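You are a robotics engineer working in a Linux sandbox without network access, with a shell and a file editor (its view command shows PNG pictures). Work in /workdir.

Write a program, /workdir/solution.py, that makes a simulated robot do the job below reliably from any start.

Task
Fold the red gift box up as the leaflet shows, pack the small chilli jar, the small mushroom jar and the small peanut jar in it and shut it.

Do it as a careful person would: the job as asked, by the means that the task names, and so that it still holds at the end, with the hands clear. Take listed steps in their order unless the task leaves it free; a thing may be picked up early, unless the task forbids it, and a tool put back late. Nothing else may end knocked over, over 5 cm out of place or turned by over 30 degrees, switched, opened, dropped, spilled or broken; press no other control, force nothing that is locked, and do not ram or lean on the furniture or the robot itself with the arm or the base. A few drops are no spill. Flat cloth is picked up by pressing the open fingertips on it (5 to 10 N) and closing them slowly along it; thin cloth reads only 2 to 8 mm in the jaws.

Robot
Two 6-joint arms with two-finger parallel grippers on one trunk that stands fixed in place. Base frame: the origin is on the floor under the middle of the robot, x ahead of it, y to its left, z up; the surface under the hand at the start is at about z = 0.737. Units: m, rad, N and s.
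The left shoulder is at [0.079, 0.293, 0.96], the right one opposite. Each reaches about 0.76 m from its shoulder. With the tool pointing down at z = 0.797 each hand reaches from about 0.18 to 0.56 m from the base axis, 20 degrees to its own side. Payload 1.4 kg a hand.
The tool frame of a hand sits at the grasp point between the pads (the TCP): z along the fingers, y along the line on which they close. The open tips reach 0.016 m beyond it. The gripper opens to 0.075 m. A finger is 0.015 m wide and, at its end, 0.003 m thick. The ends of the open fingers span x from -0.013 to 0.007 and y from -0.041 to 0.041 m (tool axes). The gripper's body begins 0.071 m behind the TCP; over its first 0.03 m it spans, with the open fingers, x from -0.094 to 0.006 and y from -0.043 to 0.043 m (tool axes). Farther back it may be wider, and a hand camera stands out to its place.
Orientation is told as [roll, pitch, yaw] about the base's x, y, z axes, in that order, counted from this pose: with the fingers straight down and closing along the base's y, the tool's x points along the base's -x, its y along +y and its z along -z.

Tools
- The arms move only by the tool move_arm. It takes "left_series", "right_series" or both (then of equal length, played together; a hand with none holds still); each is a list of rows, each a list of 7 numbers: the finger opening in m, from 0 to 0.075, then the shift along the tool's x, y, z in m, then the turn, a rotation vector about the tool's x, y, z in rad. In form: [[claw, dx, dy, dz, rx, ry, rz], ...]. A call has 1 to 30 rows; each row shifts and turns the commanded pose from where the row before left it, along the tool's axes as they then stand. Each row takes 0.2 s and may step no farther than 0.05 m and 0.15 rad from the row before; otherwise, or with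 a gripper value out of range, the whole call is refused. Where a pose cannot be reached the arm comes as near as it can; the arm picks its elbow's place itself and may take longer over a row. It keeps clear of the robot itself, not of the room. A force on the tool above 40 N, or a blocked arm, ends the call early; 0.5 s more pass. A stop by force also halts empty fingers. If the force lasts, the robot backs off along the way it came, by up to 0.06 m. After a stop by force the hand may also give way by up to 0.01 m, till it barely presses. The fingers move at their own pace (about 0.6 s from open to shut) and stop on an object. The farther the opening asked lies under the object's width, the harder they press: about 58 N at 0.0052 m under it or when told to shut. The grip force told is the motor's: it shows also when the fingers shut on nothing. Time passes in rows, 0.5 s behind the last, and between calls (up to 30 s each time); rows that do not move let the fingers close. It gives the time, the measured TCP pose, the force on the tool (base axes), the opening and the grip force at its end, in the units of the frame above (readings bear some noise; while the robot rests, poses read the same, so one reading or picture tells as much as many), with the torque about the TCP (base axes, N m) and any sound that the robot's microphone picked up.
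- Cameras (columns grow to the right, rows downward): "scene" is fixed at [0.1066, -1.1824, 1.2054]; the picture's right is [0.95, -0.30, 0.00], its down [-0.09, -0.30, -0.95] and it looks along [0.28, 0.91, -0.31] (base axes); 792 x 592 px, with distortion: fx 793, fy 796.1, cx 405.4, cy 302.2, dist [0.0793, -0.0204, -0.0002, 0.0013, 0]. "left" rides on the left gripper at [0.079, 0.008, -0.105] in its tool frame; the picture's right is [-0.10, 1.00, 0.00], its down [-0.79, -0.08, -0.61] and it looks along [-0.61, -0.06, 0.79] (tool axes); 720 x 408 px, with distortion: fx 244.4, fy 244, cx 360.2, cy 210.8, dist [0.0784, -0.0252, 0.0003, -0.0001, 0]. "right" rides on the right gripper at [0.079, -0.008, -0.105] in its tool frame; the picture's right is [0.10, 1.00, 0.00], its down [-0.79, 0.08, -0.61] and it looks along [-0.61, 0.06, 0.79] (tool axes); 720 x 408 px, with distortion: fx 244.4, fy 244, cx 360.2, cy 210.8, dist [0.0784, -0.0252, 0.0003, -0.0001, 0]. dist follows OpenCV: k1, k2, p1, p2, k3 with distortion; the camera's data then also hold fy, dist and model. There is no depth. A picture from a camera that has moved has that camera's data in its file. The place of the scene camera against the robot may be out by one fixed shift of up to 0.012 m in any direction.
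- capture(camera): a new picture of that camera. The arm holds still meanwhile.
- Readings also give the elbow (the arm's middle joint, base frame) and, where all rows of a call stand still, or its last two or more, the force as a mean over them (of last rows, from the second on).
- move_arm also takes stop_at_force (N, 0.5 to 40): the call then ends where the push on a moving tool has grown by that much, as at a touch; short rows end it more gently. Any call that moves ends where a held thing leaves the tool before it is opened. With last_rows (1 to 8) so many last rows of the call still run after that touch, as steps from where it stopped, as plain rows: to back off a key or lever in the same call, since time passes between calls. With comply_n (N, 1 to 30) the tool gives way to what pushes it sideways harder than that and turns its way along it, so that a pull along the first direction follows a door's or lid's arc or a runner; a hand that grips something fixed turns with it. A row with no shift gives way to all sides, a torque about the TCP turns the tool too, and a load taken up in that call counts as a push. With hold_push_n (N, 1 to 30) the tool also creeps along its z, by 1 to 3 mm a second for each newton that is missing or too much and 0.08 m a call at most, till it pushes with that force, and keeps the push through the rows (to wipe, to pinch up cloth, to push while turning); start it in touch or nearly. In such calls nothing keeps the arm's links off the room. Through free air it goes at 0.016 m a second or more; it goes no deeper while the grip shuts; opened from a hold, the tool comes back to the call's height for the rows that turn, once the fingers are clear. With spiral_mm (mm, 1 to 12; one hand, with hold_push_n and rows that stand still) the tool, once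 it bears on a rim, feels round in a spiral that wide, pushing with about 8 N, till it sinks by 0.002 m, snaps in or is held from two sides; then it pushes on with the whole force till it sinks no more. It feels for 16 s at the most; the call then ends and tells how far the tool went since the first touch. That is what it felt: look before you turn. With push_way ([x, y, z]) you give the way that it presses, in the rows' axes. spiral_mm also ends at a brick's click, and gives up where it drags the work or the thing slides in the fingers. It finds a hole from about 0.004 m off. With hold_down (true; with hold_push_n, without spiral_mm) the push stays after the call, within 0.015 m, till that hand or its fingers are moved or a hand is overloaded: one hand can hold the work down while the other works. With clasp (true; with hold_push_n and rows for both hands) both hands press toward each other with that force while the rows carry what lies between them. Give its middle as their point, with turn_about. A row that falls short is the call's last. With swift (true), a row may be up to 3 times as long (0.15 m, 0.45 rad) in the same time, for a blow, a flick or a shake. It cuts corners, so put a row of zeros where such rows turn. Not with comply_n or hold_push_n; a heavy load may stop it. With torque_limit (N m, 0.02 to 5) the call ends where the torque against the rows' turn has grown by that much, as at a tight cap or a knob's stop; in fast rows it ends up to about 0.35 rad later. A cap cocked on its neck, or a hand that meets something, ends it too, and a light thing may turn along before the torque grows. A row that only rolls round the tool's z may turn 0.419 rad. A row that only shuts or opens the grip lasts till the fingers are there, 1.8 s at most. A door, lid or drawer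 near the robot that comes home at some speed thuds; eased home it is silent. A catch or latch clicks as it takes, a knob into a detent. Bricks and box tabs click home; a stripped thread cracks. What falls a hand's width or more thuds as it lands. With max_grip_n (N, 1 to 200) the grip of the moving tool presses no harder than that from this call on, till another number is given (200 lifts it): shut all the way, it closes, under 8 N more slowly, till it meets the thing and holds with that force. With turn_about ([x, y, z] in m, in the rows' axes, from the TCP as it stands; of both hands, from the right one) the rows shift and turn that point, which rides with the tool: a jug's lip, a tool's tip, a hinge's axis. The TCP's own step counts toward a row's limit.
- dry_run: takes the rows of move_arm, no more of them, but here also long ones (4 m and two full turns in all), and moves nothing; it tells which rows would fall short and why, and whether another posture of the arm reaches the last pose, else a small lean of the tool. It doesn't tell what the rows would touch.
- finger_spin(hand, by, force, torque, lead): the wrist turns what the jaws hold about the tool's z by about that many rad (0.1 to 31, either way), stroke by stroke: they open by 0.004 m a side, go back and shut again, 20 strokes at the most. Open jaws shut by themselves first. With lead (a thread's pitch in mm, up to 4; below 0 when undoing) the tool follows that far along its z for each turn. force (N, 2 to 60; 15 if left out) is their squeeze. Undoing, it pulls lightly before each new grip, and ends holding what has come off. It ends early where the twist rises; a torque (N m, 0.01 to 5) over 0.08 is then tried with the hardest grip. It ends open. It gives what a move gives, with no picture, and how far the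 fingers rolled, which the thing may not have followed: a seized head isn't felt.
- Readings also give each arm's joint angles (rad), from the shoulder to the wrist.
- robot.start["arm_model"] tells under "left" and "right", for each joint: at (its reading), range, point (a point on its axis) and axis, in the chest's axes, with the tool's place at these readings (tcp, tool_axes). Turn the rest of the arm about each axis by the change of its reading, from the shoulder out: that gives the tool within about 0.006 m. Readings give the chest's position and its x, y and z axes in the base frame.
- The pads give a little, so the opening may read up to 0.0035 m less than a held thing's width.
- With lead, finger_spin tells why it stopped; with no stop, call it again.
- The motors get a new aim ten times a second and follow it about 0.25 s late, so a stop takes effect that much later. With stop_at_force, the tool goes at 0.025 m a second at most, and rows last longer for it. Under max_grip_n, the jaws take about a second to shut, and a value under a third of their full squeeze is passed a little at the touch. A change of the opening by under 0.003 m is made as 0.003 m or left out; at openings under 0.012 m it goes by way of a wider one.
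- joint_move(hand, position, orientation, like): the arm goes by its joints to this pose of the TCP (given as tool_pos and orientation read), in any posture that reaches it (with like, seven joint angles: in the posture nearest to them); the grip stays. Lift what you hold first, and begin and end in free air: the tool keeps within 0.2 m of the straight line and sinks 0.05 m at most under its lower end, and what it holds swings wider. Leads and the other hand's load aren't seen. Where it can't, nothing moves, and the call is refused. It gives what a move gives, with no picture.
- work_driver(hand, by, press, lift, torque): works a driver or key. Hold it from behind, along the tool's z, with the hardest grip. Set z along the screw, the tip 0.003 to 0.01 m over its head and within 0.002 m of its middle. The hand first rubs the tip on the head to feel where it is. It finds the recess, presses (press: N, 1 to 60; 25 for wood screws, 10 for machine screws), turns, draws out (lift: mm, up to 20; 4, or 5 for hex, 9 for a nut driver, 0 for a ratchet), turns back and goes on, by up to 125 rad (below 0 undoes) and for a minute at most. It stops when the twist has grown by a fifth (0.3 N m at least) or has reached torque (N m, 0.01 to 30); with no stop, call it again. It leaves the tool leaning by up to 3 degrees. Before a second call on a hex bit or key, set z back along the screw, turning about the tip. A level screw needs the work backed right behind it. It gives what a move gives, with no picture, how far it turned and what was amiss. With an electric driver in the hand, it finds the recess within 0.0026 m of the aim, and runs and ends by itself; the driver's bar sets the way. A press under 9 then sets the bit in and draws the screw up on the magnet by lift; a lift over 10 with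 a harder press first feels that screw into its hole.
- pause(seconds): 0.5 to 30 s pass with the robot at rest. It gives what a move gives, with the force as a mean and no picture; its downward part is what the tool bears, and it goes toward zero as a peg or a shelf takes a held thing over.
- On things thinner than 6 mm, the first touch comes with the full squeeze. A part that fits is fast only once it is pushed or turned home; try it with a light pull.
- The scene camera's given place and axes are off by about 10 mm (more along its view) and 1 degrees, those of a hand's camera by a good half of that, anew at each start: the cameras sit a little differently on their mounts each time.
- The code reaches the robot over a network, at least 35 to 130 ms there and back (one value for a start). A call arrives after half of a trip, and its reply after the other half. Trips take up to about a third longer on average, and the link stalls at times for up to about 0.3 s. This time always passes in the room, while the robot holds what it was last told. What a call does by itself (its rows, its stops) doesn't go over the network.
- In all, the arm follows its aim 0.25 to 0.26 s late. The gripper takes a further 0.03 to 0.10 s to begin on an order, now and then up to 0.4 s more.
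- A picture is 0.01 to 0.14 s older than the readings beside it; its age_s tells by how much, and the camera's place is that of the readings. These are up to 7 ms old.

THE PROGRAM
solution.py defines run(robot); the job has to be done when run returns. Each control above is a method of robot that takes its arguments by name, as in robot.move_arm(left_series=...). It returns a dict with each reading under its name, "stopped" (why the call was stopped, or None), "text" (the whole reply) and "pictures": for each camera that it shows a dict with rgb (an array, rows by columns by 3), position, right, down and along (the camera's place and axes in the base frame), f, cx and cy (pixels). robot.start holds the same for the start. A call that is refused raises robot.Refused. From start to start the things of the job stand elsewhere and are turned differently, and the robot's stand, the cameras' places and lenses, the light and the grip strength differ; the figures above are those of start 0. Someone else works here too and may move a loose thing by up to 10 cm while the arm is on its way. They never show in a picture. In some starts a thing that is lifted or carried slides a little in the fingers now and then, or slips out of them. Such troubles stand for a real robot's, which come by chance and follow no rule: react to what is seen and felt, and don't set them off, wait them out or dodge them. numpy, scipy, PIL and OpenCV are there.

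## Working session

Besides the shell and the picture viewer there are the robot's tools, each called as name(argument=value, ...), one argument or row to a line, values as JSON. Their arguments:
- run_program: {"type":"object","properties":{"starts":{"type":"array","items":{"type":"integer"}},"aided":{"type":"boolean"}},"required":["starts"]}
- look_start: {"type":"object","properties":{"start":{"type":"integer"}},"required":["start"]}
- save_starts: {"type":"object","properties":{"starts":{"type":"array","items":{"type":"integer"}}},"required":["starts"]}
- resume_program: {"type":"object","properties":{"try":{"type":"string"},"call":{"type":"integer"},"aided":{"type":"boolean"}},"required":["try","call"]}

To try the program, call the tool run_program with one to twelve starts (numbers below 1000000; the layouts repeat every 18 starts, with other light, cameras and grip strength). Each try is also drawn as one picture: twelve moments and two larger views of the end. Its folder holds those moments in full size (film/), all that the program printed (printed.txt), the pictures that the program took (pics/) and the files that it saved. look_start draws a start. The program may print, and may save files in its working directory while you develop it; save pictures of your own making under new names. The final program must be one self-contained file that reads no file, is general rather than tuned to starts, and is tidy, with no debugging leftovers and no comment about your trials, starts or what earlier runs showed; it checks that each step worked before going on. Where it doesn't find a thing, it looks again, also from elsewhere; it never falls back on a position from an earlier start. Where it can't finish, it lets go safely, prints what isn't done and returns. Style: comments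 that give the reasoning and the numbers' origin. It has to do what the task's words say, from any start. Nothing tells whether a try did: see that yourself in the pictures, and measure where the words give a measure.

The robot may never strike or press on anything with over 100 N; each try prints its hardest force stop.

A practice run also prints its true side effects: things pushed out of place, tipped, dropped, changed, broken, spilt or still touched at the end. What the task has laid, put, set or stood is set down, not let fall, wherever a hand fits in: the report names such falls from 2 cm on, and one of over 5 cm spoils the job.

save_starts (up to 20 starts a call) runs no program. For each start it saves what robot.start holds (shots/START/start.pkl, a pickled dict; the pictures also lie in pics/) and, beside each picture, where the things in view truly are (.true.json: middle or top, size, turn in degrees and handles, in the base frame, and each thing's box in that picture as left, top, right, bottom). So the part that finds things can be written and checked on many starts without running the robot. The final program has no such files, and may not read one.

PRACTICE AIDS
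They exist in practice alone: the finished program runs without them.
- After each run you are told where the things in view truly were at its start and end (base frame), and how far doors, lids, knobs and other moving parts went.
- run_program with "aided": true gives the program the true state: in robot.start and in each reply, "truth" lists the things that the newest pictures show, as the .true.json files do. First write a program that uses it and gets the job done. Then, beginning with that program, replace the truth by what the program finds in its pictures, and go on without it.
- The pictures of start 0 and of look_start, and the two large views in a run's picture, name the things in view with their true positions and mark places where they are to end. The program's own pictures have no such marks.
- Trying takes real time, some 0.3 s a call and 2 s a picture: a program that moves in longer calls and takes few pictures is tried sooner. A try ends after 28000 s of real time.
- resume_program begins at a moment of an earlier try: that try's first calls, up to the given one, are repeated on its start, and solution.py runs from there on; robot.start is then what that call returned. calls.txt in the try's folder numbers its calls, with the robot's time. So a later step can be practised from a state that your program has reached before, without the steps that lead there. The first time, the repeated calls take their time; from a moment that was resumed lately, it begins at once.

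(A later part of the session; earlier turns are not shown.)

```bash
cd /workdir && cat src/a_base.py src/b_arm.py src/c_box.py
```

```text
"""Folds the red gift box as its leaflet shows, packs the three jars and shuts the lid.

Lengths are in mm, forces in N and the angles of creases and of the hand in degrees; only the
calls to the robot use m and rad.
"""
from dataclasses import dataclass, field, replace

import cv2
import numpy as np
from scipy.ndimage import map_coordinates
from scipy.optimize import least_squares
from scipy.spatial.transform import Rotation

X, Y, Z = np.eye(3)
MIRROR = np.diag([1.0, -1.0, 1.0])
DOWN = np.diag([-1.0, 1.0, -1.0])  # the tool's axes at roll = pitch = yaw = 0
TABLE_GUESS = 740.0  # the table lies within about 10 mm of this; the cameras give the rest


class Failed(Exception):
    """A step could not be done; the text says which."""


def vec(*values):
    return np.array(values, float)


def unit(v):
    return v / np.maximum(np.linalg.norm(v, axis=-1, keepdims=True), 1e-9)


def turn(rotation_vector):
    return cv2.Rodrigues(np.asarray(rotation_vector, float))[0]


def turn_vector(matrix):
    return Rotation.from_matrix(matrix).as_rotvec()


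def about(axis, degrees):
    return turn(axis * np.radians(degrees))


def sin(degrees):
    return np.sin(np.radians(degrees))


def cos(degrees):
    return np.cos(np.radians(degrees))


def hand(ahead=0.0, left=0.0, spin=0.0, yaw=0.0):
    """Tool axes: the hand is spun about its fingers, these are swung from straight down toward
    +y (left) and then toward +x (ahead), and the whole is turned about the vertical."""
    return about(Z, yaw) @ about(Y, -ahead) @ about(X, left) @ about(Z, spin) @ DOWN
from a_base import *
# ------------------------------------------------------------------------------------------
# The arms
# ------------------------------------------------------------------------------------------

OPEN = 75.0
TIP = vec(1, 0, 16)  # the middle of the shut fingers' ends, in the tool frame
JOINTS = [0, 1, 3, 4, 5, 6]  # of the seven angles that are told, the third never moves
# Measured by pressing on the table and comparing the joints' aims, readings and torques.
GIVE = vec(10, 5, 12, 12, 14, 10) / 100  # the links yield this much more than the motors read
STIFFNESS = vec(80, 80, 80, 10, 10, 10) * 1e3 / (1 + GIVE)  # N mm / rad
FRICTION = vec(300, 800, 500, 200, 100, 60)  # N mm
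# The elbow and the wrist sag under the hand's weight by this many rad per mm that the hand
# stands out from them; the motors' readings do not show it, the hand's camera does.
SAG = vec(0, 0.7, 2.2, 7.0, 0, 0) * 1e-5
# How far an arm may differ from its readings at a start (one standard deviation): joint zeros,
# then shift and turn of the arm's foot, then shift and turn of the camera on its mount.
ERROR_SIZES = np.r_[[0.015] * 3, [0.05] * 3, [8] * 3, [0.008] * 3, [5] * 3, [0.01] * 3]


@dataclass
class Aim:
    """Where a point of the tool is to be, and with what force it is to bear on the work."""
    at: np.ndarray
    axes: np.ndarray
    grip: float = 0.0
    point: np.ndarray = field(default_factory=lambda: TIP)
    load: np.ndarray = field(default_factory=lambda: np.zeros(3))  # expected; the place counts
    press: np.ndarray = None  # kept; along it the tool goes wherever the work lets it
    folds: dict = field(default_factory=dict)  # the angles to which it bends creases

    def moved(self, shift, **changes):
        return replace(self, at=self.at + shift, **changes)


class Arm:
    """One arm's geometry, its errors as the cameras found them, and what it was last told."""

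    def __init__(self, start, name):
        self.name = name
        self.side = 1 if name == 'left' else -1
        model = start['arm_model'][name]
        chest, origin = np.array(start['chest axes']).T, np.array(start['chest position'])
        self.zero = np.array(model['at'])[JOINTS]
        self.limits = np.array(model['range'])[JOINTS].T
        self.points = (np.array(model['point'])[JOINTS] @ chest.T + origin) * 1e3
        self.axes = unit(np.array(model['axis'])[JOINTS] @ chest.T)
        self.tcp = (chest @ model['tcp'] + origin) * 1e3
        self.tool = Rotation.from_matrix(chest @ np.array(model['tool_axes']).T).as_matrix()
        self.errors = np.zeros(len(ERROR_SIZES))
        self.told = self.zero
        self.read(start)
        self.grip = self.width
        self.forget_aim()
        place, axes = self.chain(self.q)[:2]
        centre, view = camera_of(start['pictures'][name])
        self.mount = axes.T @ (centre - place), axes.T @ view

    def read(self, reply):
        """Takes the joint angles from the tool's pose, which is told with more digits."""
        place = np.array(reply[self.name + '_tool_pos']) * 1e3
        axes = Rotation.from_euler('xyz', reply[self.name + '_orientation']).as_matrix() @ DOWN
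        seed = np.array(reply[self.name + '_joint angles'])[JOINTS]
        self.motors = self.invert(self.chain, place, axes, seed, margin=-0.2)[0]
        self.q = self.motors - GIVE * (self.told - self.motors)
        self.width = reply[self.name + '_gripper_width'] * 1e3

    def forget_aim(self):
        self.told = self.goal = self.q = self.motors
        self.trim = np.zeros(6)
        place, axes = self.pose(self.q)[:2]
        self.aim = Aim(place + axes @ TIP, axes, self.grip)

    def chain(self, q):
        """The tool's place and axes and the joints' points and axes, as the robot reckons."""
        axes, shift = np.eye(3), np.zeros(3)
        points, lines = np.empty((2, 6, 3))
        for i in range(6):
            points[i], lines[i] = axes @ self.points[i] + shift, axes @ self.axes[i]
            axes = axes @ turn(self.axes[i] * (q[i] - self.zero[i]))
            shift = points[i] - axes @ self.points[i]
        return axes @ self.tcp + shift, axes @ self.tool, points, lines

    def pose(self, q, errors=None):
        """The same as chain, but where the tool truly is at these readings."""
        errors = self.errors if errors is None else errors
        place, axes, points, lines = self.chain(q)
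        lever = place + axes @ vec(-40, 0, -90) - points  # to the middle of the hand
        sag = SAG * (lines[:, 1] * lever[:, 0] - lines[:, 0] * lever[:, 1])
        place, axes, points, lines = self.chain(q + errors[:6] + sag)
        tilt, foot = turn(errors[9:12]), self.points[0]
        return (foot + errors[6:9] + tilt @ (place - foot), tilt @ axes,
                points + errors[6:9], lines)

    def invert(self, forward, place, axes, q, margin=0.02):
        """Joint angles for a pose, and by how many mm they miss it (1 rad counts as 200 mm)."""
        for _ in range(40):
            now, now_axes, points, lines = forward(q)
            miss = np.r_[place - now, 200 * turn_vector(axes @ now_axes.T)]
            if np.linalg.norm(miss) < 0.05:
                break
            jacobian = np.vstack([np.cross(lines, now - points).T, 200 * lines.T])
            step = jacobian.T @ np.linalg.solve(jacobian @ jacobian.T + 10 * np.eye(6), miss)
            step *= min(1, 0.4 / np.abs(step).max())
            q = np.clip(q + step, self.limits[0] + margin, self.limits[1] - margin)
        return q, np.linalg.norm(miss)

    def solve(self, aim, seed=None):
        seed = self.zero if seed is None else seed
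        return self.invert(self.pose, aim.at - aim.axes @ aim.point, aim.axes, seed)

    def where(self, point=None):
        place, axes = self.pose(self.q)[:2]
        return place + axes @ (self.aim.point if point is None else point)

    def levers(self, q, point):
        """Each joint's torque for each newton along x, y and z at a point of the tool."""
        place, axes, points, lines = self.pose(q)
        return np.cross(lines, place + axes @ point - points)

    def force_of(self, stretch):
        """The force at the aimed point that best explains a stretch of the soft joints."""
        levers = self.levers(self.q, self.aim.point) / FRICTION[:, None]
        return np.linalg.lstsq(levers, stretch * STIFFNESS / FRICTION, rcond=None)[0]

    def force(self):
        """What the tool now exerts, to within the joints' friction: 1 N across, 3 N upright."""
        return self.force_of(self.told - self.q)

    def stretch(self, force):
        return self.levers(self.goal, self.aim.point) @ force / STIFFNESS

    def plan(self, aim, step, straight):
        """Joint aims, one for each row, from the last aim to this one.

        The wrist gives way by 7 mm for each newton, so the joints are aimed beyond their goal
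        by as much as the force will push them back."""
        first, before, lead = self.goal, self.aim, self.told - self.goal
        goal, miss = self.solve(aim, first if straight else None)
        if miss > 12:
            raise Failed(f'the {self.name} hand does not reach {np.round(aim.at)}')
        self.goal, self.aim = goal, aim
        new_lead = self.trim + self.stretch(aim.load + (0 if aim.press is None else aim.press))
        origin = before.at + before.axes @ (aim.point - before.point)
        swing = turn_vector(aim.axes @ before.axes.T)
        count = int(max(np.linalg.norm(aim.at - origin) / step,
                        np.abs(goal + new_lead - self.told).max() / 0.12)) + 1
        path, q = [], first
        for share in np.arange(1, count) / count:
            if straight:
                q = self.solve(replace(aim, at=origin + share * (aim.at - origin),
                                       axes=turn(share * swing) @ before.axes), q)[0]
            else:
                q = first + share * (goal - first)
            path.append(q + lead + share * (new_lead - lead))
        path = np.clip(path + [goal + new_lead], self.limits[0] + 0.01, self.limits[1] - 0.01)
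        self.told = path[-1]
        return [(q, aim.grip) for q in path]

    def learn(self, most):
        """Adds what the arm fell short by to its later aims, up to a force of `most`."""
        goal, aim = self.goal, self.aim
        if aim.press is not None:
            way = unit(aim.press)
            goal = self.solve(aim.moved(way * (way @ (self.where() - aim.at))), goal)[0]
        self.trim = self.trim + 0.8 * (goal - self.q)
        if aim.press is not None:
            self.trim -= self.stretch(way * (way @ self.force_of(self.trim)))
        self.trim *= min(1, most / (np.linalg.norm(self.force_of(self.trim)) + 1e-9))
        self.trim = np.clip(self.trim, -0.25, 0.25)

    def miss(self):
        off = self.where() - self.aim.at
        if self.aim.press is not None:
            off -= unit(self.aim.press) * (unit(self.aim.press) @ off)
        return np.linalg.norm(off)


def camera_of(picture):
    axes = np.array([picture['right'], picture['down'], picture['along']]).T
    return np.array(picture['position']) * 1e3, Rotation.from_matrix(axes).as_matrix()


def rows_along(paths, wait):
    """The rows of move_arm that lead each arm along its list of (joint aims, opening)."""
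    rows = {arm: [] for arm in paths}
    for i in range(1, max(map(len, paths.values())) + wait):
        legs = {}
        for arm, path in paths.items():
            (q0, _), (q1, grip) = path[min(i - 1, len(path) - 1)], path[min(i, len(path) - 1)]
            (p0, axes0), (p1, axes1) = arm.chain(q0)[:2], arm.chain(q1)[:2]
            legs[arm] = grip, axes0.T @ (p1 - p0), turn_vector(axes0.T @ axes1)
        # A row may step 50 mm and 0.15 rad.
        parts = int(max(max(np.linalg.norm(shift) / 49, np.linalg.norm(swing) / 0.148)
                        for _, shift, swing in legs.values())) + 1
        for arm, (grip, shift, swing) in legs.items():
            for k in range(parts):
                own = turn(swing * k / parts).T @ shift / parts
                rows[arm].append(np.r_[grip / 1e3, own / 1e3, swing / parts].tolist())
    return rows


class Rig:
    """Moves the two arms."""

    def __init__(self, robot):
        self.robot = robot
        self.left, self.right = self.arms = [Arm(robot.start, name) for name in ('left', 'right')]
        self.heard = ''

    def move(self, aims, step=30.0, straight=True, wait=0, **options):
        """Takes each arm in `aims` through its aim or list of aims, `step` mm to the row."""
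        paths = {}
        for arm, wanted in aims.items():
            paths[arm] = [(arm.told, arm.grip)]
        before = {arm: (arm.told, arm.goal, arm.aim) for arm in aims}
        try:
            for arm, wanted in aims.items():
                for aim in wanted if isinstance(wanted, list) else [wanted]:
                    paths[arm] += arm.plan(aim, step, straight)
        except Failed:
            for arm in aims:
                arm.told, arm.goal, arm.aim = before[arm]
            raise
        while not self.play(rows_along(paths, wait), options):
            # Card that slides out between the fingers ends a call; the move goes on from there.
            paths = {arm: [(arm.motors, arm.grip)] + [(q, arm.aim.grip) for q in np.linspace(
                arm.motors, arm.told, 3)[1:]] for arm in self.arms}
            options = {}

    def play(self, rows, options):
        """Returns False if the call ended because something left the fingers."""
        for first in range(0, len(next(iter(rows.values()))), 30):
            series = {arm.name + '_series': own[first:first + 30] for arm, own in rows.items()}
            reply = self.robot.move_arm(**series, **options)
            for arm in self.arms:
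                arm.read(reply)
            for arm in rows:
                arm.grip = series[arm.name + '_series'][-1][0] * 1e3
            lines = reply['text'].split('\n')
            self.heard += ' '.join(line for line in lines if 'sound' in line or 'heard' in line)
            why = reply['stopped'] or ' '.join(line for line in lines if 'out of reach' in line)
            if 'left the tool' in why:
                return False
            if why:
                for arm in rows:
                    arm.forget_aim()
                raise Failed('a move ended early: ' + why)
        return True

    def settle(self, *arms, within=1.0, most=6.0, tries=4):
        """Corrects the arms till they are at their aims; returns the largest miss that is left."""
        for _ in range(tries):
            off = [arm for arm in arms if arm.miss() > within]
            if not off:
                break
            for arm in off:
                arm.learn(most)
            self.move({arm: arm.aim for arm in off})
        return max(arm.miss() for arm in arms)

    def follow(self, paths, most=6.0, step=12.0):
        """Leads the arms from aim to aim, and makes up at each for what the last fell short."""
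        for aims in zip(*paths.values()):
            self.move(dict(zip(paths, aims)), step)
            for arm in paths:
                arm.learn(most)

    def fly(self, aims, straight=False):
        """A quick move through free air, where earlier corrections no longer apply."""
        for arm in aims:
            arm.trim = np.zeros(6)
        self.move(aims, 45.0, straight)
from b_arm import *
# ------------------------------------------------------------------------------------------
# The box. Its frame: the origin on the table under the middle of the floor, x toward the lid,
# y to the left. All sizes are measured on rectified hand-camera pictures of the flat blank.
# ------------------------------------------------------------------------------------------

CARD = 3.0  # thickness; the creases lie halfway up


@dataclass
class Panel:
    parent: str
    way: np.ndarray  # from its crease outward, in the flat blank
    crease: float  # how far along `way` the crease lies
    corners: np.ndarray  # of its outline in the flat blank, from the crease round to the crease

    @property
    def moment(self):
        """A crease yields at about 1 N mm for each mm of its length."""
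        return np.linalg.norm(self.corners[0] - self.corners[-1])


def make_panels():
    def both(half):
        return half + [(x, -y) for x, y in reversed(half)]

    panels = {
        'front wall': (None, -X, 61.5, both([(-61.5, 99.8), (-126.4, 99.8), (-126.4, 11),
                                             (-118, 7), (-115.5, 2)])),
        'back wall': (None, X, 61.5, both([(61.5, 99.8), (126.5, 99.8)])),
        'lid': ('back wall', X, 126.5, both([(126.5, 92.3), (246.4, 92.3)])),
        'flap': ('lid', X, 246.4, both([(246.4, 87.4), (286, 87.4), (294, 84.8), (302, 77),
                                        (304.7, 68)])),
    }
    for name, side in (('left', 1), ('right', -1)):
        ear = [(63.5, 99.8), (64, 154), (68, 157.8), (108.9, 157.8), (122.4, 132.5), (124.4, 99.8)]
        for part, parent, crease, corners in (
                ('front ear', 'front wall', 99.8, [(-x, y) for x, y in ear]),
                ('back ear', 'back wall', 99.8, ear),
                ('outer wall', None, 103.3, [(-62.5, 103.3), (-62.5, 168.2), (62.5, 168.2),
                                             (62.5, 103.3)]),
                ('wall top', name + ' outer wall', 168.2, [(-58.9, 168.2), (-58.7, 175.1),
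                                                           (58.7, 175.1), (58.9, 168.2)]),
                ('inner wall', name + ' wall top', 175.1, [(-58.7, 175.1), (-56, 238.7),
                                                           (56, 238.7), (58.7, 175.1)]),
                ('lid wing', 'lid', 92.3, [(129, 92.3), (132.8, 107), (141.2, 119.3),
                                           (156.8, 133.7), (179.8, 148), (220.3, 148),
                                           (239.7, 92.3)])):
            panels[f'{name} {part}'] = parent, side * Y, crease, [(x, side * y) for x, y in corners]
    return {name: Panel(*panel[:3], np.array(panel[3], float)) for name, panel in panels.items()}


PANELS = make_panels()
FLOOR = np.array([(-61.5, -103.3), (-61.5, 103.3), (61.5, 103.3), (61.5, -103.3)])


class Box:
    """Where the box stands and how far each crease is folded."""

    def __init__(self, x, y, z, yaw):
        self.origin, self.yaw = vec(x, y, z), yaw
        self.angles = dict.fromkeys(PANELS, 0.0)

    @property
    def axes(self):
        return about(Z, self.yaw)

    def world(self, points):
        return self.origin + np.asarray(points, float) @ self.axes.T

    def own(self, points):
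        return (points - self.origin) @ self.axes

    def folded(self, name, angles=None):
        """The turn and shift that take a panel from the flat blank to where it is in the box."""
        if name is None:
            return np.eye(3), np.zeros(3)
        angles = {**self.angles, **(angles or {})}
        panel = PANELS[name]
        axes, shift = self.folded(panel.parent, angles)
        pivot = panel.way * panel.crease + Z * CARD / 2
        own = axes @ about(np.cross(panel.way, Z), angles[name])
        return own, axes @ pivot + shift - own @ pivot

    def aim(self, at, axes, grip=0.0, point=TIP, load=(0, 0, 0), press=None, mirror=False,
            folds=()):
        """An aim given in the box's frame; mirrored, it is the same for the other side."""
        flip = MIRROR if mirror else np.eye(3)
        frame = self.axes @ flip
        return Aim(self.origin + frame @ at, frame @ axes @ flip, grip, flip @ point, frame @ load,
                   None if press is None else frame @ press, swapped(dict(folds), mirror))


def swapped(angles, mirror=True):
    """The same angles for the creases on the other side."""
    other = {'left': 'right', 'right': 'left'} if mirror else {}
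    return {' '.join(other.get(word, word) for word in name.split()): angle
            for name, angle in angles.items()}


def inside(corners, points, margin=0.0):
    """Which of the 2D points lie in the convex hull of the corners, grown by the margin."""
    hull = cv2.convexHull(corners.astype(np.float32))[:, 0]
    along = unit(np.roll(hull, -1, 0) - hull)
    outward = np.c_[along[:, 1], -along[:, 0]]
    return (points @ outward.T - (hull * outward).sum(1)).max(-1) < margin


def edge_points(corners, spacing=5.0):
    """Points along an open outline, clear of its corners, and the outward normals there."""
    points, normals = [], []
    for a, b in zip(corners[:-1], corners[1:]):
        length = np.linalg.norm(b - a)
        if length < 12:
            continue
        along = (b - a) / length
        normal = vec(along[1], -along[0])
        normal *= np.sign(normal @ (a - corners.mean(0)))
        for distance in np.linspace(3, length - 3, int(length / spacing)):
            points.append(a + along * distance)
            normals.append(normal)
    return np.reshape(points, (-1, 2)), np.reshape(normals, (-1, 2))


def blank_outline():
    """Points on the upper edge of the flat blank, where it borders on the table."""
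    points, normals = map(np.vstack, zip(*[edge_points(p.corners) for p in PANELS.values()]))
    free = ~np.any([inside(p.corners, points + 5 * normals, 1.0) for p in PANELS.values()], 0)
    on_tab = (np.abs(points[:, 1]) > 238) & (np.abs(np.abs(points[:, 0]) - 32) < 14)
    free &= ~on_tab
    return (np.c_[points[free], np.full(free.sum(), CARD)],
            np.c_[normals[free], np.zeros(free.sum())])


OUTLINE, OUTLINE_NORMALS = blank_outline()


def finger(side, grip):
    """The middle of one open finger's end; `side` is the sign of the tool's y."""
    return TIP + side * (grip / 2 + 1.5) * Y


def against(box, name, spot, angles, axes, grip=0.0, side=0, gap=0.0, load=0.0, mirror=False):
    """The aim at which a fingertip touches a panel's outer face when the creases stand at
    `angles`. `spot` is the place on the flat blank, `side` the finger, or 0 for both shut."""
    own, shift = box.folded(name, {**swapped(box.angles, mirror), **angles})
    normal = own[:, 2]
    reach = np.abs(normal @ axes) @ (6, 1.5 if side else 3, 0)  # half the fingertip's size
    return box.aim(own @ vec(*spot, 0) + shift - (reach + gap) * normal, axes, grip,
                   finger(side, grip), load * normal, mirror=mirror, folds=angles)
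```

```bash
cd /workdir && cat src/e_steps.py
```

```text
from d_see import *


class Job(Rig):
    def __init__(self, robot):
        super().__init__(robot)
        self.box = None
        self.rounds = []

    def note(self, *a, **k):
        pass

    def look(self, arm):
        return View(self.robot.capture(camera=arm.name)['pictures'][arm.name], arm)

    def survey(self):
        sights = []
        frame = Box(340, 0, TABLE_GUESS, 0)
        for at, axes in (((0, -130, 170), hand(5, 0, 0)), ((0, -150, 130), hand(0, 45, 0)),
                         ((-10, -165, 130), hand(15, 0, 80))) if not self.rounds else (((-50, -170, 50), hand(0, 20, 85)), ((0, -110, 60), hand(25, 0, 0)), ((130, -150, 40), hand(0, 5, 0)), ((80, -130, 70), hand(0, 60, 0))):
            self.fly({arm: frame.aim(at, axes, OPEN, mirror=arm.side > 0) for arm in self.arms})
            for arm in self.arms:
                view = self.look(arm)
                sight = sight_blank(view, search_blank(view, TABLE_GUESS))
                if sight:
                    sights.append((view, sight))
        self.rounds.append(sights)
        self.box, worst = calibrate(self.arms, self.rounds)
        print('survey', len(sights), worst)
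        self.rest()

    def rest(self, *arms):
        frame = Box(320, 0, TABLE_GUESS, 0)
        self.fly({arm: frame.aim((0, -250, 170), hand(0, 10, 30), OPEN, mirror=arm.side > 0)
                  for arm in arms or self.arms})

    def hop(self, aims, height=110):
        """Takes the hands up, over the box's walls and down to their aims."""
        def raised(aim):
            return aim.moved(max(self.box.origin[2] + height - aim.at[2], 0) * Z)
        self.fly({arm: raised(arm.aim) for arm in aims}, True)
        self.fly({arm: raised(aim) for arm, aim in aims.items()})
        self.fly(aims, True)

    def bear_on(self, aims, force, height=50):
        self.fly({arm: aim.moved(-height * aim.axes[:, 2]) for arm, aim in aims.items()})
        self.move({arm: aim.moved(3 * Z) for arm, aim in aims.items()})
        self.move({arm: [replace(aim, press=-3 * Z), replace(aim, press=-force * Z)] for arm, aim in aims.items()})

    def let_up(self, *arms, height=50):
        for arm in arms:
            arm.trim = np.zeros(6)
        here = {arm: replace(arm.aim, at=arm.where(), press=None, load=np.zeros(3)) for arm in arms}
        self.move({arm: [aim, aim.moved(8 * Z), aim.moved(8 * Z - height * aim.axes[:, 2])] for arm, aim in here.items()})

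    def slide(self, spots, x):
        box = self.box
        self.bear_on({arm: box.aim(*spot) for arm, spot in spots.items()}, 8)
        goal = Box(x, 0, box.origin[2], 0)
        count = int(max(np.linalg.norm(goal.origin - box.origin) / 20, abs(box.yaw) / 8)) + 1
        ways = [Box(*(box.origin + s * (goal.origin - box.origin)), box.yaw * (1 - s)) for s in np.arange(1, count + 1) / count]
        for b in ways:
            self.follow({arm: [b.aim(*spot, press=-8 * Z)] for arm, spot in spots.items()}, step=15)
            box.origin, box.yaw = b.origin, b.yaw
        self.settle(*spots, within=3)
        self.note('slid')
        box.origin, box.yaw = goal.origin, 0
        self.let_up(*spots)

    def centre(self):
        self.slide({arm: ((20, arm.side * 135, 3), hand(5)) for arm in self.arms}, 275)

    def pry(self, arm, name, spot, axes, side, angle, force, grip=60):
        box, panel = self.box, PANELS[name]
        length = vec(*spot, 0) @ panel.way - panel.crease
        foot = vec(*spot, 0) - length * panel.way
        point = finger(side, grip)

        def at(degrees, out=0, up=0, push=0, down=0):
            way = panel.way * cos(degrees) + Z * sin(degrees)
            lift = (Z * cos(degrees) - panel.way * sin(degrees)) * panel.moment / length + 1.5 * Z
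            return box.aim(foot + (length + out) * way + up * Z, axes, grip, point, lift * min(1, degrees / 12),
                           press=-push * way - down * Z if push or down else None)
        self.fly({arm: at(0, 6, 35)})
        self.move({arm: at(0, 5, 5)})
        self.settle(arm)
        self.move({arm: at(0, 4, 0, down=3)})
        self.note('down')
        arm.trim = np.zeros(6)
        self.move({arm: at(0, -2, push=force, down=3)}, wait=1)
        self.note('push')
        foot += box.own(arm.where()) - vec(*spot, 0)
        for part in (np.arange(0, 8, 1.0), np.arange(8, 20, 2.0), np.linspace(20, angle, 6)):
            self.move({arm: [at(a, push=force) for a in part]}, step=3.5)
            self.note('pry %d' % part[-1])
        self.move({arm: [at(angle / 2, push=force / 2), replace(at(angle / 2, 12), load=np.zeros(3))]})

    def pry_wing(self):
        self.bear_on({self.left: self.box.aim((190, 65, 3), hand(12, -5, -20), 50)}, 22)
        self.pry(self.right, 'right lid wing', (200, -148), hand(0, 8), -1, 40, 6)
        self.let_up(self.left)

    def raise_back(self):
        box, arm = self.box, self.right
        self.bear_on({self.left: box.aim((-28, 80, 3), hand(0, -35, -90), 50)}, 25)

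        def low(x, y, z=4.5):
            return box.aim((x, y, z), hand(0, 66), OPEN, finger(-1, OPEN))
        self.fly({arm: low(175, -165, 60)})
        self.move({arm: low(175, -158, 5)})
        self.settle(arm)
        self.follow({arm: [low(175, -143), low(172, -128), low(168, -113), low(163, -100, 6)]})
        self.note('under')

        def at(t, y=-85, r=92, gap=0):
            return against(box, 'back wall', (61.5 + r, y), {'back wall': t}, hand(0, 68, 0.6 * t), OPEN, -1, gap, load=0 if gap else 2.3)
        for t in (10, 25, 42, 60, 75, 88):
            self.follow({arm: [at(t)]})
        self.note('back %d' % t)
        arm.trim = np.zeros(6)
        self.move({arm: [at(65, gap=3), at(38, gap=10), at(38, -170, gap=15)]})
        self.let_up(self.left, height=10)
        self.rest(arm)

    def shift(self, x):
        self.rest()
        self.slide({arm: ((-20, arm.side * 195, 3), hand(0)) for arm in self.arms}, x)

    def flip_back(self):
        box, arm = self.box, self.right
        self.bear_on({self.left: box.aim((0, 210, 3), hand(0, -35, -90), OPEN)}, 28, 30)

        def at(t, lean, r, y=-75, gap=0):
            load = 0 if gap else np.clip((t - 40) / 50, 0, 1) * 200 / r
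            return against(box, 'lid', (61.5 + r, y), {'back wall': t, 'lid': load * (r - 65) / 13}, hand(np.clip(52 - t / 2, 0, 30), lean), gap=gap, load=load)
        t0 = box.angles['back wall']
        self.fly({arm: at(t0, 72, 130, -180, 25)})
        self.move({arm: at(t0, 72, 130, gap=25)})
        for t, lean, r in ((t0 + 5, 74, 130), (62, 74, 124), (85, 70, 118), (105, 65, 114), (122, 60, 110), (137, 55, 105)):
            self.follow({arm: [at(t, lean, r)]})
            self.note('back %d' % t)
        self.settle(arm, within=2)
        self.note('set')
        arm.trim = np.zeros(6)
        self.move({arm: [at(110, 60, 105, gap=1), at(80, 70, 105, gap=1), at(62, 72, 105, gap=12), at(62, 72, 105, -180, 12)]}, 20)
        self.let_up(self.left, height=30)
        self.rest()

    def pry_front(self):
        self.bear_on({self.left: self.box.aim((-15, 55, 3), hand(0, -40, -90), 65)}, 30, 30)
        self.pry(self.right, 'right front ear', (-82, -157.8), hand(0, 9, -2.5), -1, 60, 5)

    def lift_front(self):
        box, arm = self.box, self.right

        def at(t, e, back=0, grip=0):
            folds = {'front wall': t, 'right front ear': e}
            own, shift = box.folded('right front ear', folds)
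            return box.aim(own @ vec(-96, -131, 1.5) + shift, own @ hand(0, 90, 0, back / 4 - 20), grip, TIP + back * Z, folds=folds)
        self.move({arm: [arm.aim.moved(25 * Z, press=None), at(0, 38, 50, 30)]})
        self.follow({arm: [at(0, 35, 34, 30), at(0, 35, 2, 30)]})
        self.note('around')
        self.move({arm: at(0, 35)}, wait=3)
        self.note('shut')
        self.let_up(self.left)
        self.rest(self.left)
        for t, e in ((10, 45), (34, 48), (58, 48)):
            self.follow({arm: [at(t, e)]})
            self.note('lift %d' % t)
        self.settle(arm)

    def flip_front(self):
        box, arm = self.box, self.left
        goal = Box(360, 0, box.origin[2], 0)

        def at(box, t, back=0, grip=0):
            own, shift = box.folded('front wall', {'front wall': t})
            return box.aim(own @ vec(-103, -88, 1.5) + shift, own @ hand(0, 90, 180, -36), grip, TIP + back * Z, mirror=True, folds={'front wall': t})
        self.hop({arm: at(box, 58, 70, 40)})
        self.follow({arm: [at(box, 58, 35, 40), at(box, 58, 0, 40)]})
        self.move({arm: at(box, 58)}, wait=3)
        self.note('pinched')
        other = replace(self.right.aim, grip=30)
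        self.move({self.right: other}, wait=2)
        self.move({self.right: replace(other, point=TIP + 38 * Z, folds={})})
        self.note('alone')
        self.fly({self.right: self.right.aim.moved(vec(0, -60, 60))}, True)
        self.rest(self.right)
        self.follow({arm: [at(goal, 80)]})
        box.origin, box.yaw = goal.origin, 0
        for t in (100, 120, 137):
            self.follow({arm: [at(goal, t)]})
            self.note('front %d' % t)
        self.settle(arm)
        self.note('set')
        arm.trim = np.zeros(6)
        self.follow({arm: [at(goal, 105), at(goal, 70)]})
        self.settle(arm)
        self.move({arm: at(goal, 70, 0, 30)}, wait=2)
        self.move({arm: at(goal, 70, 70, 30)})

    def fold_ears(self, arm):
        box, mirror = self.box, arm.side > 0
        other = self.right if mirror else self.left
        hold = box.aim((0, 165, 3), hand(0, -35, -90), OPEN, mirror=mirror)
        self.hop({other: hold.moved(-30 * hold.axes[:, 2])})
        self.bear_on({other: hold}, 28, 30)
        for wall, way in (('front', -1), ('back', 1)):
            rest = box.angles[wall + ' wall']

            def at(e, gap=0, out=44):
                folds = {f'right {wall} ear': e, wall + ' wall': rest + (0 if gap > 5 else 8)}
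                pose = [np.interp(e, (0, 90, 125), values) for values in ((60, 60, 51), (22, 22, 78), (0, -33, -42))] if way > 0 else (51, 90, 0)
                return against(box, f'right {wall} ear', (way * 87, -99.8 - out), folds, hand(0, *pose), gap=gap, load=0 if gap else 1.4, mirror=mirror)
            e0 = box.angles[f'{arm.name} {wall} ear']
            if wall == 'front':
                self.hop({arm: at(e0, 22, 70)})
            else:
                self.move({arm: [at(45, 22, 95), at(e0, 22, 75)]})
            self.move({arm: at(e0, 22)})
            for e in (30, 60, 90, 120, 150):
                self.follow({arm: [at(e)]}, 3)
                self.note('ear %d' % e)
            arm.trim = np.zeros(6)
            self.move({arm: [at(120, 1), at(90, 2), at(70, 15)]}, 20)
        self.let_up(other, height=20)

    def draw_walls(self, angles=(0, 74)):
        box, arm = self.box, self.left

        def reach(t):
            return 61.5 + 53 * cos(t) - 47 * sin(t)

        def at(t, force=0, up=0):
            front, back = (max(t, box.angles[name]) for name in ('front wall', 'back wall'))
            grip = min(reach(front) + reach(back) - 3, OPEN)
            low = min(front, back)
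            x = (reach(low) - grip / 2 - 1.5) * np.sign(front - back)
            return box.aim((x, 110, 1.5 + 53 * sin(low) + 47 * cos(low) + up), hand(0, -47, 90), grip, vec(-30, 0, -12), press=-force * Z if force else None)
        if angles[0] == 0:
            self.hop({arm: at(0, up=20)})
            self.follow({arm: [at(0, up=8)]})
        for t in angles:
            self.follow({arm: [at(t, np.interp(t, (60, 75, 90), (8, 12, 14)))]}, 3)
            self.note('drawn')

    def pry_side(self, arm):
        self.pry(arm, 'right wall top', (0, -238.7), hand(0, 9, -2.5), -1, 68, 4)

    def raise_side(self, arm):
        box, mirror = self.box, arm.side > 0

        def at(outer, top, r, lean, grip=0, gap=0):
            folds = {'right outer wall': outer, 'right wall top': top, 'right inner wall': 8}
            return against(box, 'right inner wall', (15, -175.1 - r), folds, about(X, lean) @ hand(outer * 0.45), grip, 1, gap, 0 if gap else 1.3, mirror)
        low = box.aim((15, -250, 6), hand(0, 52), mirror=mirror)
        self.move({arm: [replace(arm.aim, at=low.at + 70 * Z), low.moved(50 * Z), low]})
        for aim in (at(0, 0, 42, 52), at(15, 24, 44, 50), at(40, 25, 46, 42), at(65, 25, 46, 30, 50), at(86, 27, 46, 22, 55)):
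            self.follow({arm: [aim]}, 3)
            self.note('raise')

    def roll_side(self, arm):
        box, mirror = self.box, arm.side > 0

        def at(top, inner, lean, grip, load):
            folds = {'right outer wall': 90, 'right wall top': top, 'right inner wall': inner}
            return against(box, 'right inner wall', (15, -223), folds, about(X, lean) @ hand(40), grip, 1, 0, load, mirror)
        for aim in (at(60, 10, 20, 55, 2), at(88, 12, 18, 56, 2), at(90, 35, 12, 46, 1), at(90, 58, 8, 34, 0)):
            self.follow({arm: [aim]}, 2)
            self.note('roll')
        arm.trim = np.zeros(6)
        self.move({arm: box.aim((15, -99.8, 19), hand(40), mirror=mirror)}, 5, wait=5)
        self.note('roll shut %.1f' % arm.width)

    def seat_side(self, arm):
        aim = replace(arm.aim, at=arm.where())
        self.move({arm: replace(arm.aim, grip=30)}, wait=2, max_grip_n=200)
        self.move({arm: arm.aim.moved(-55 * arm.aim.axes[:, 2])})
```

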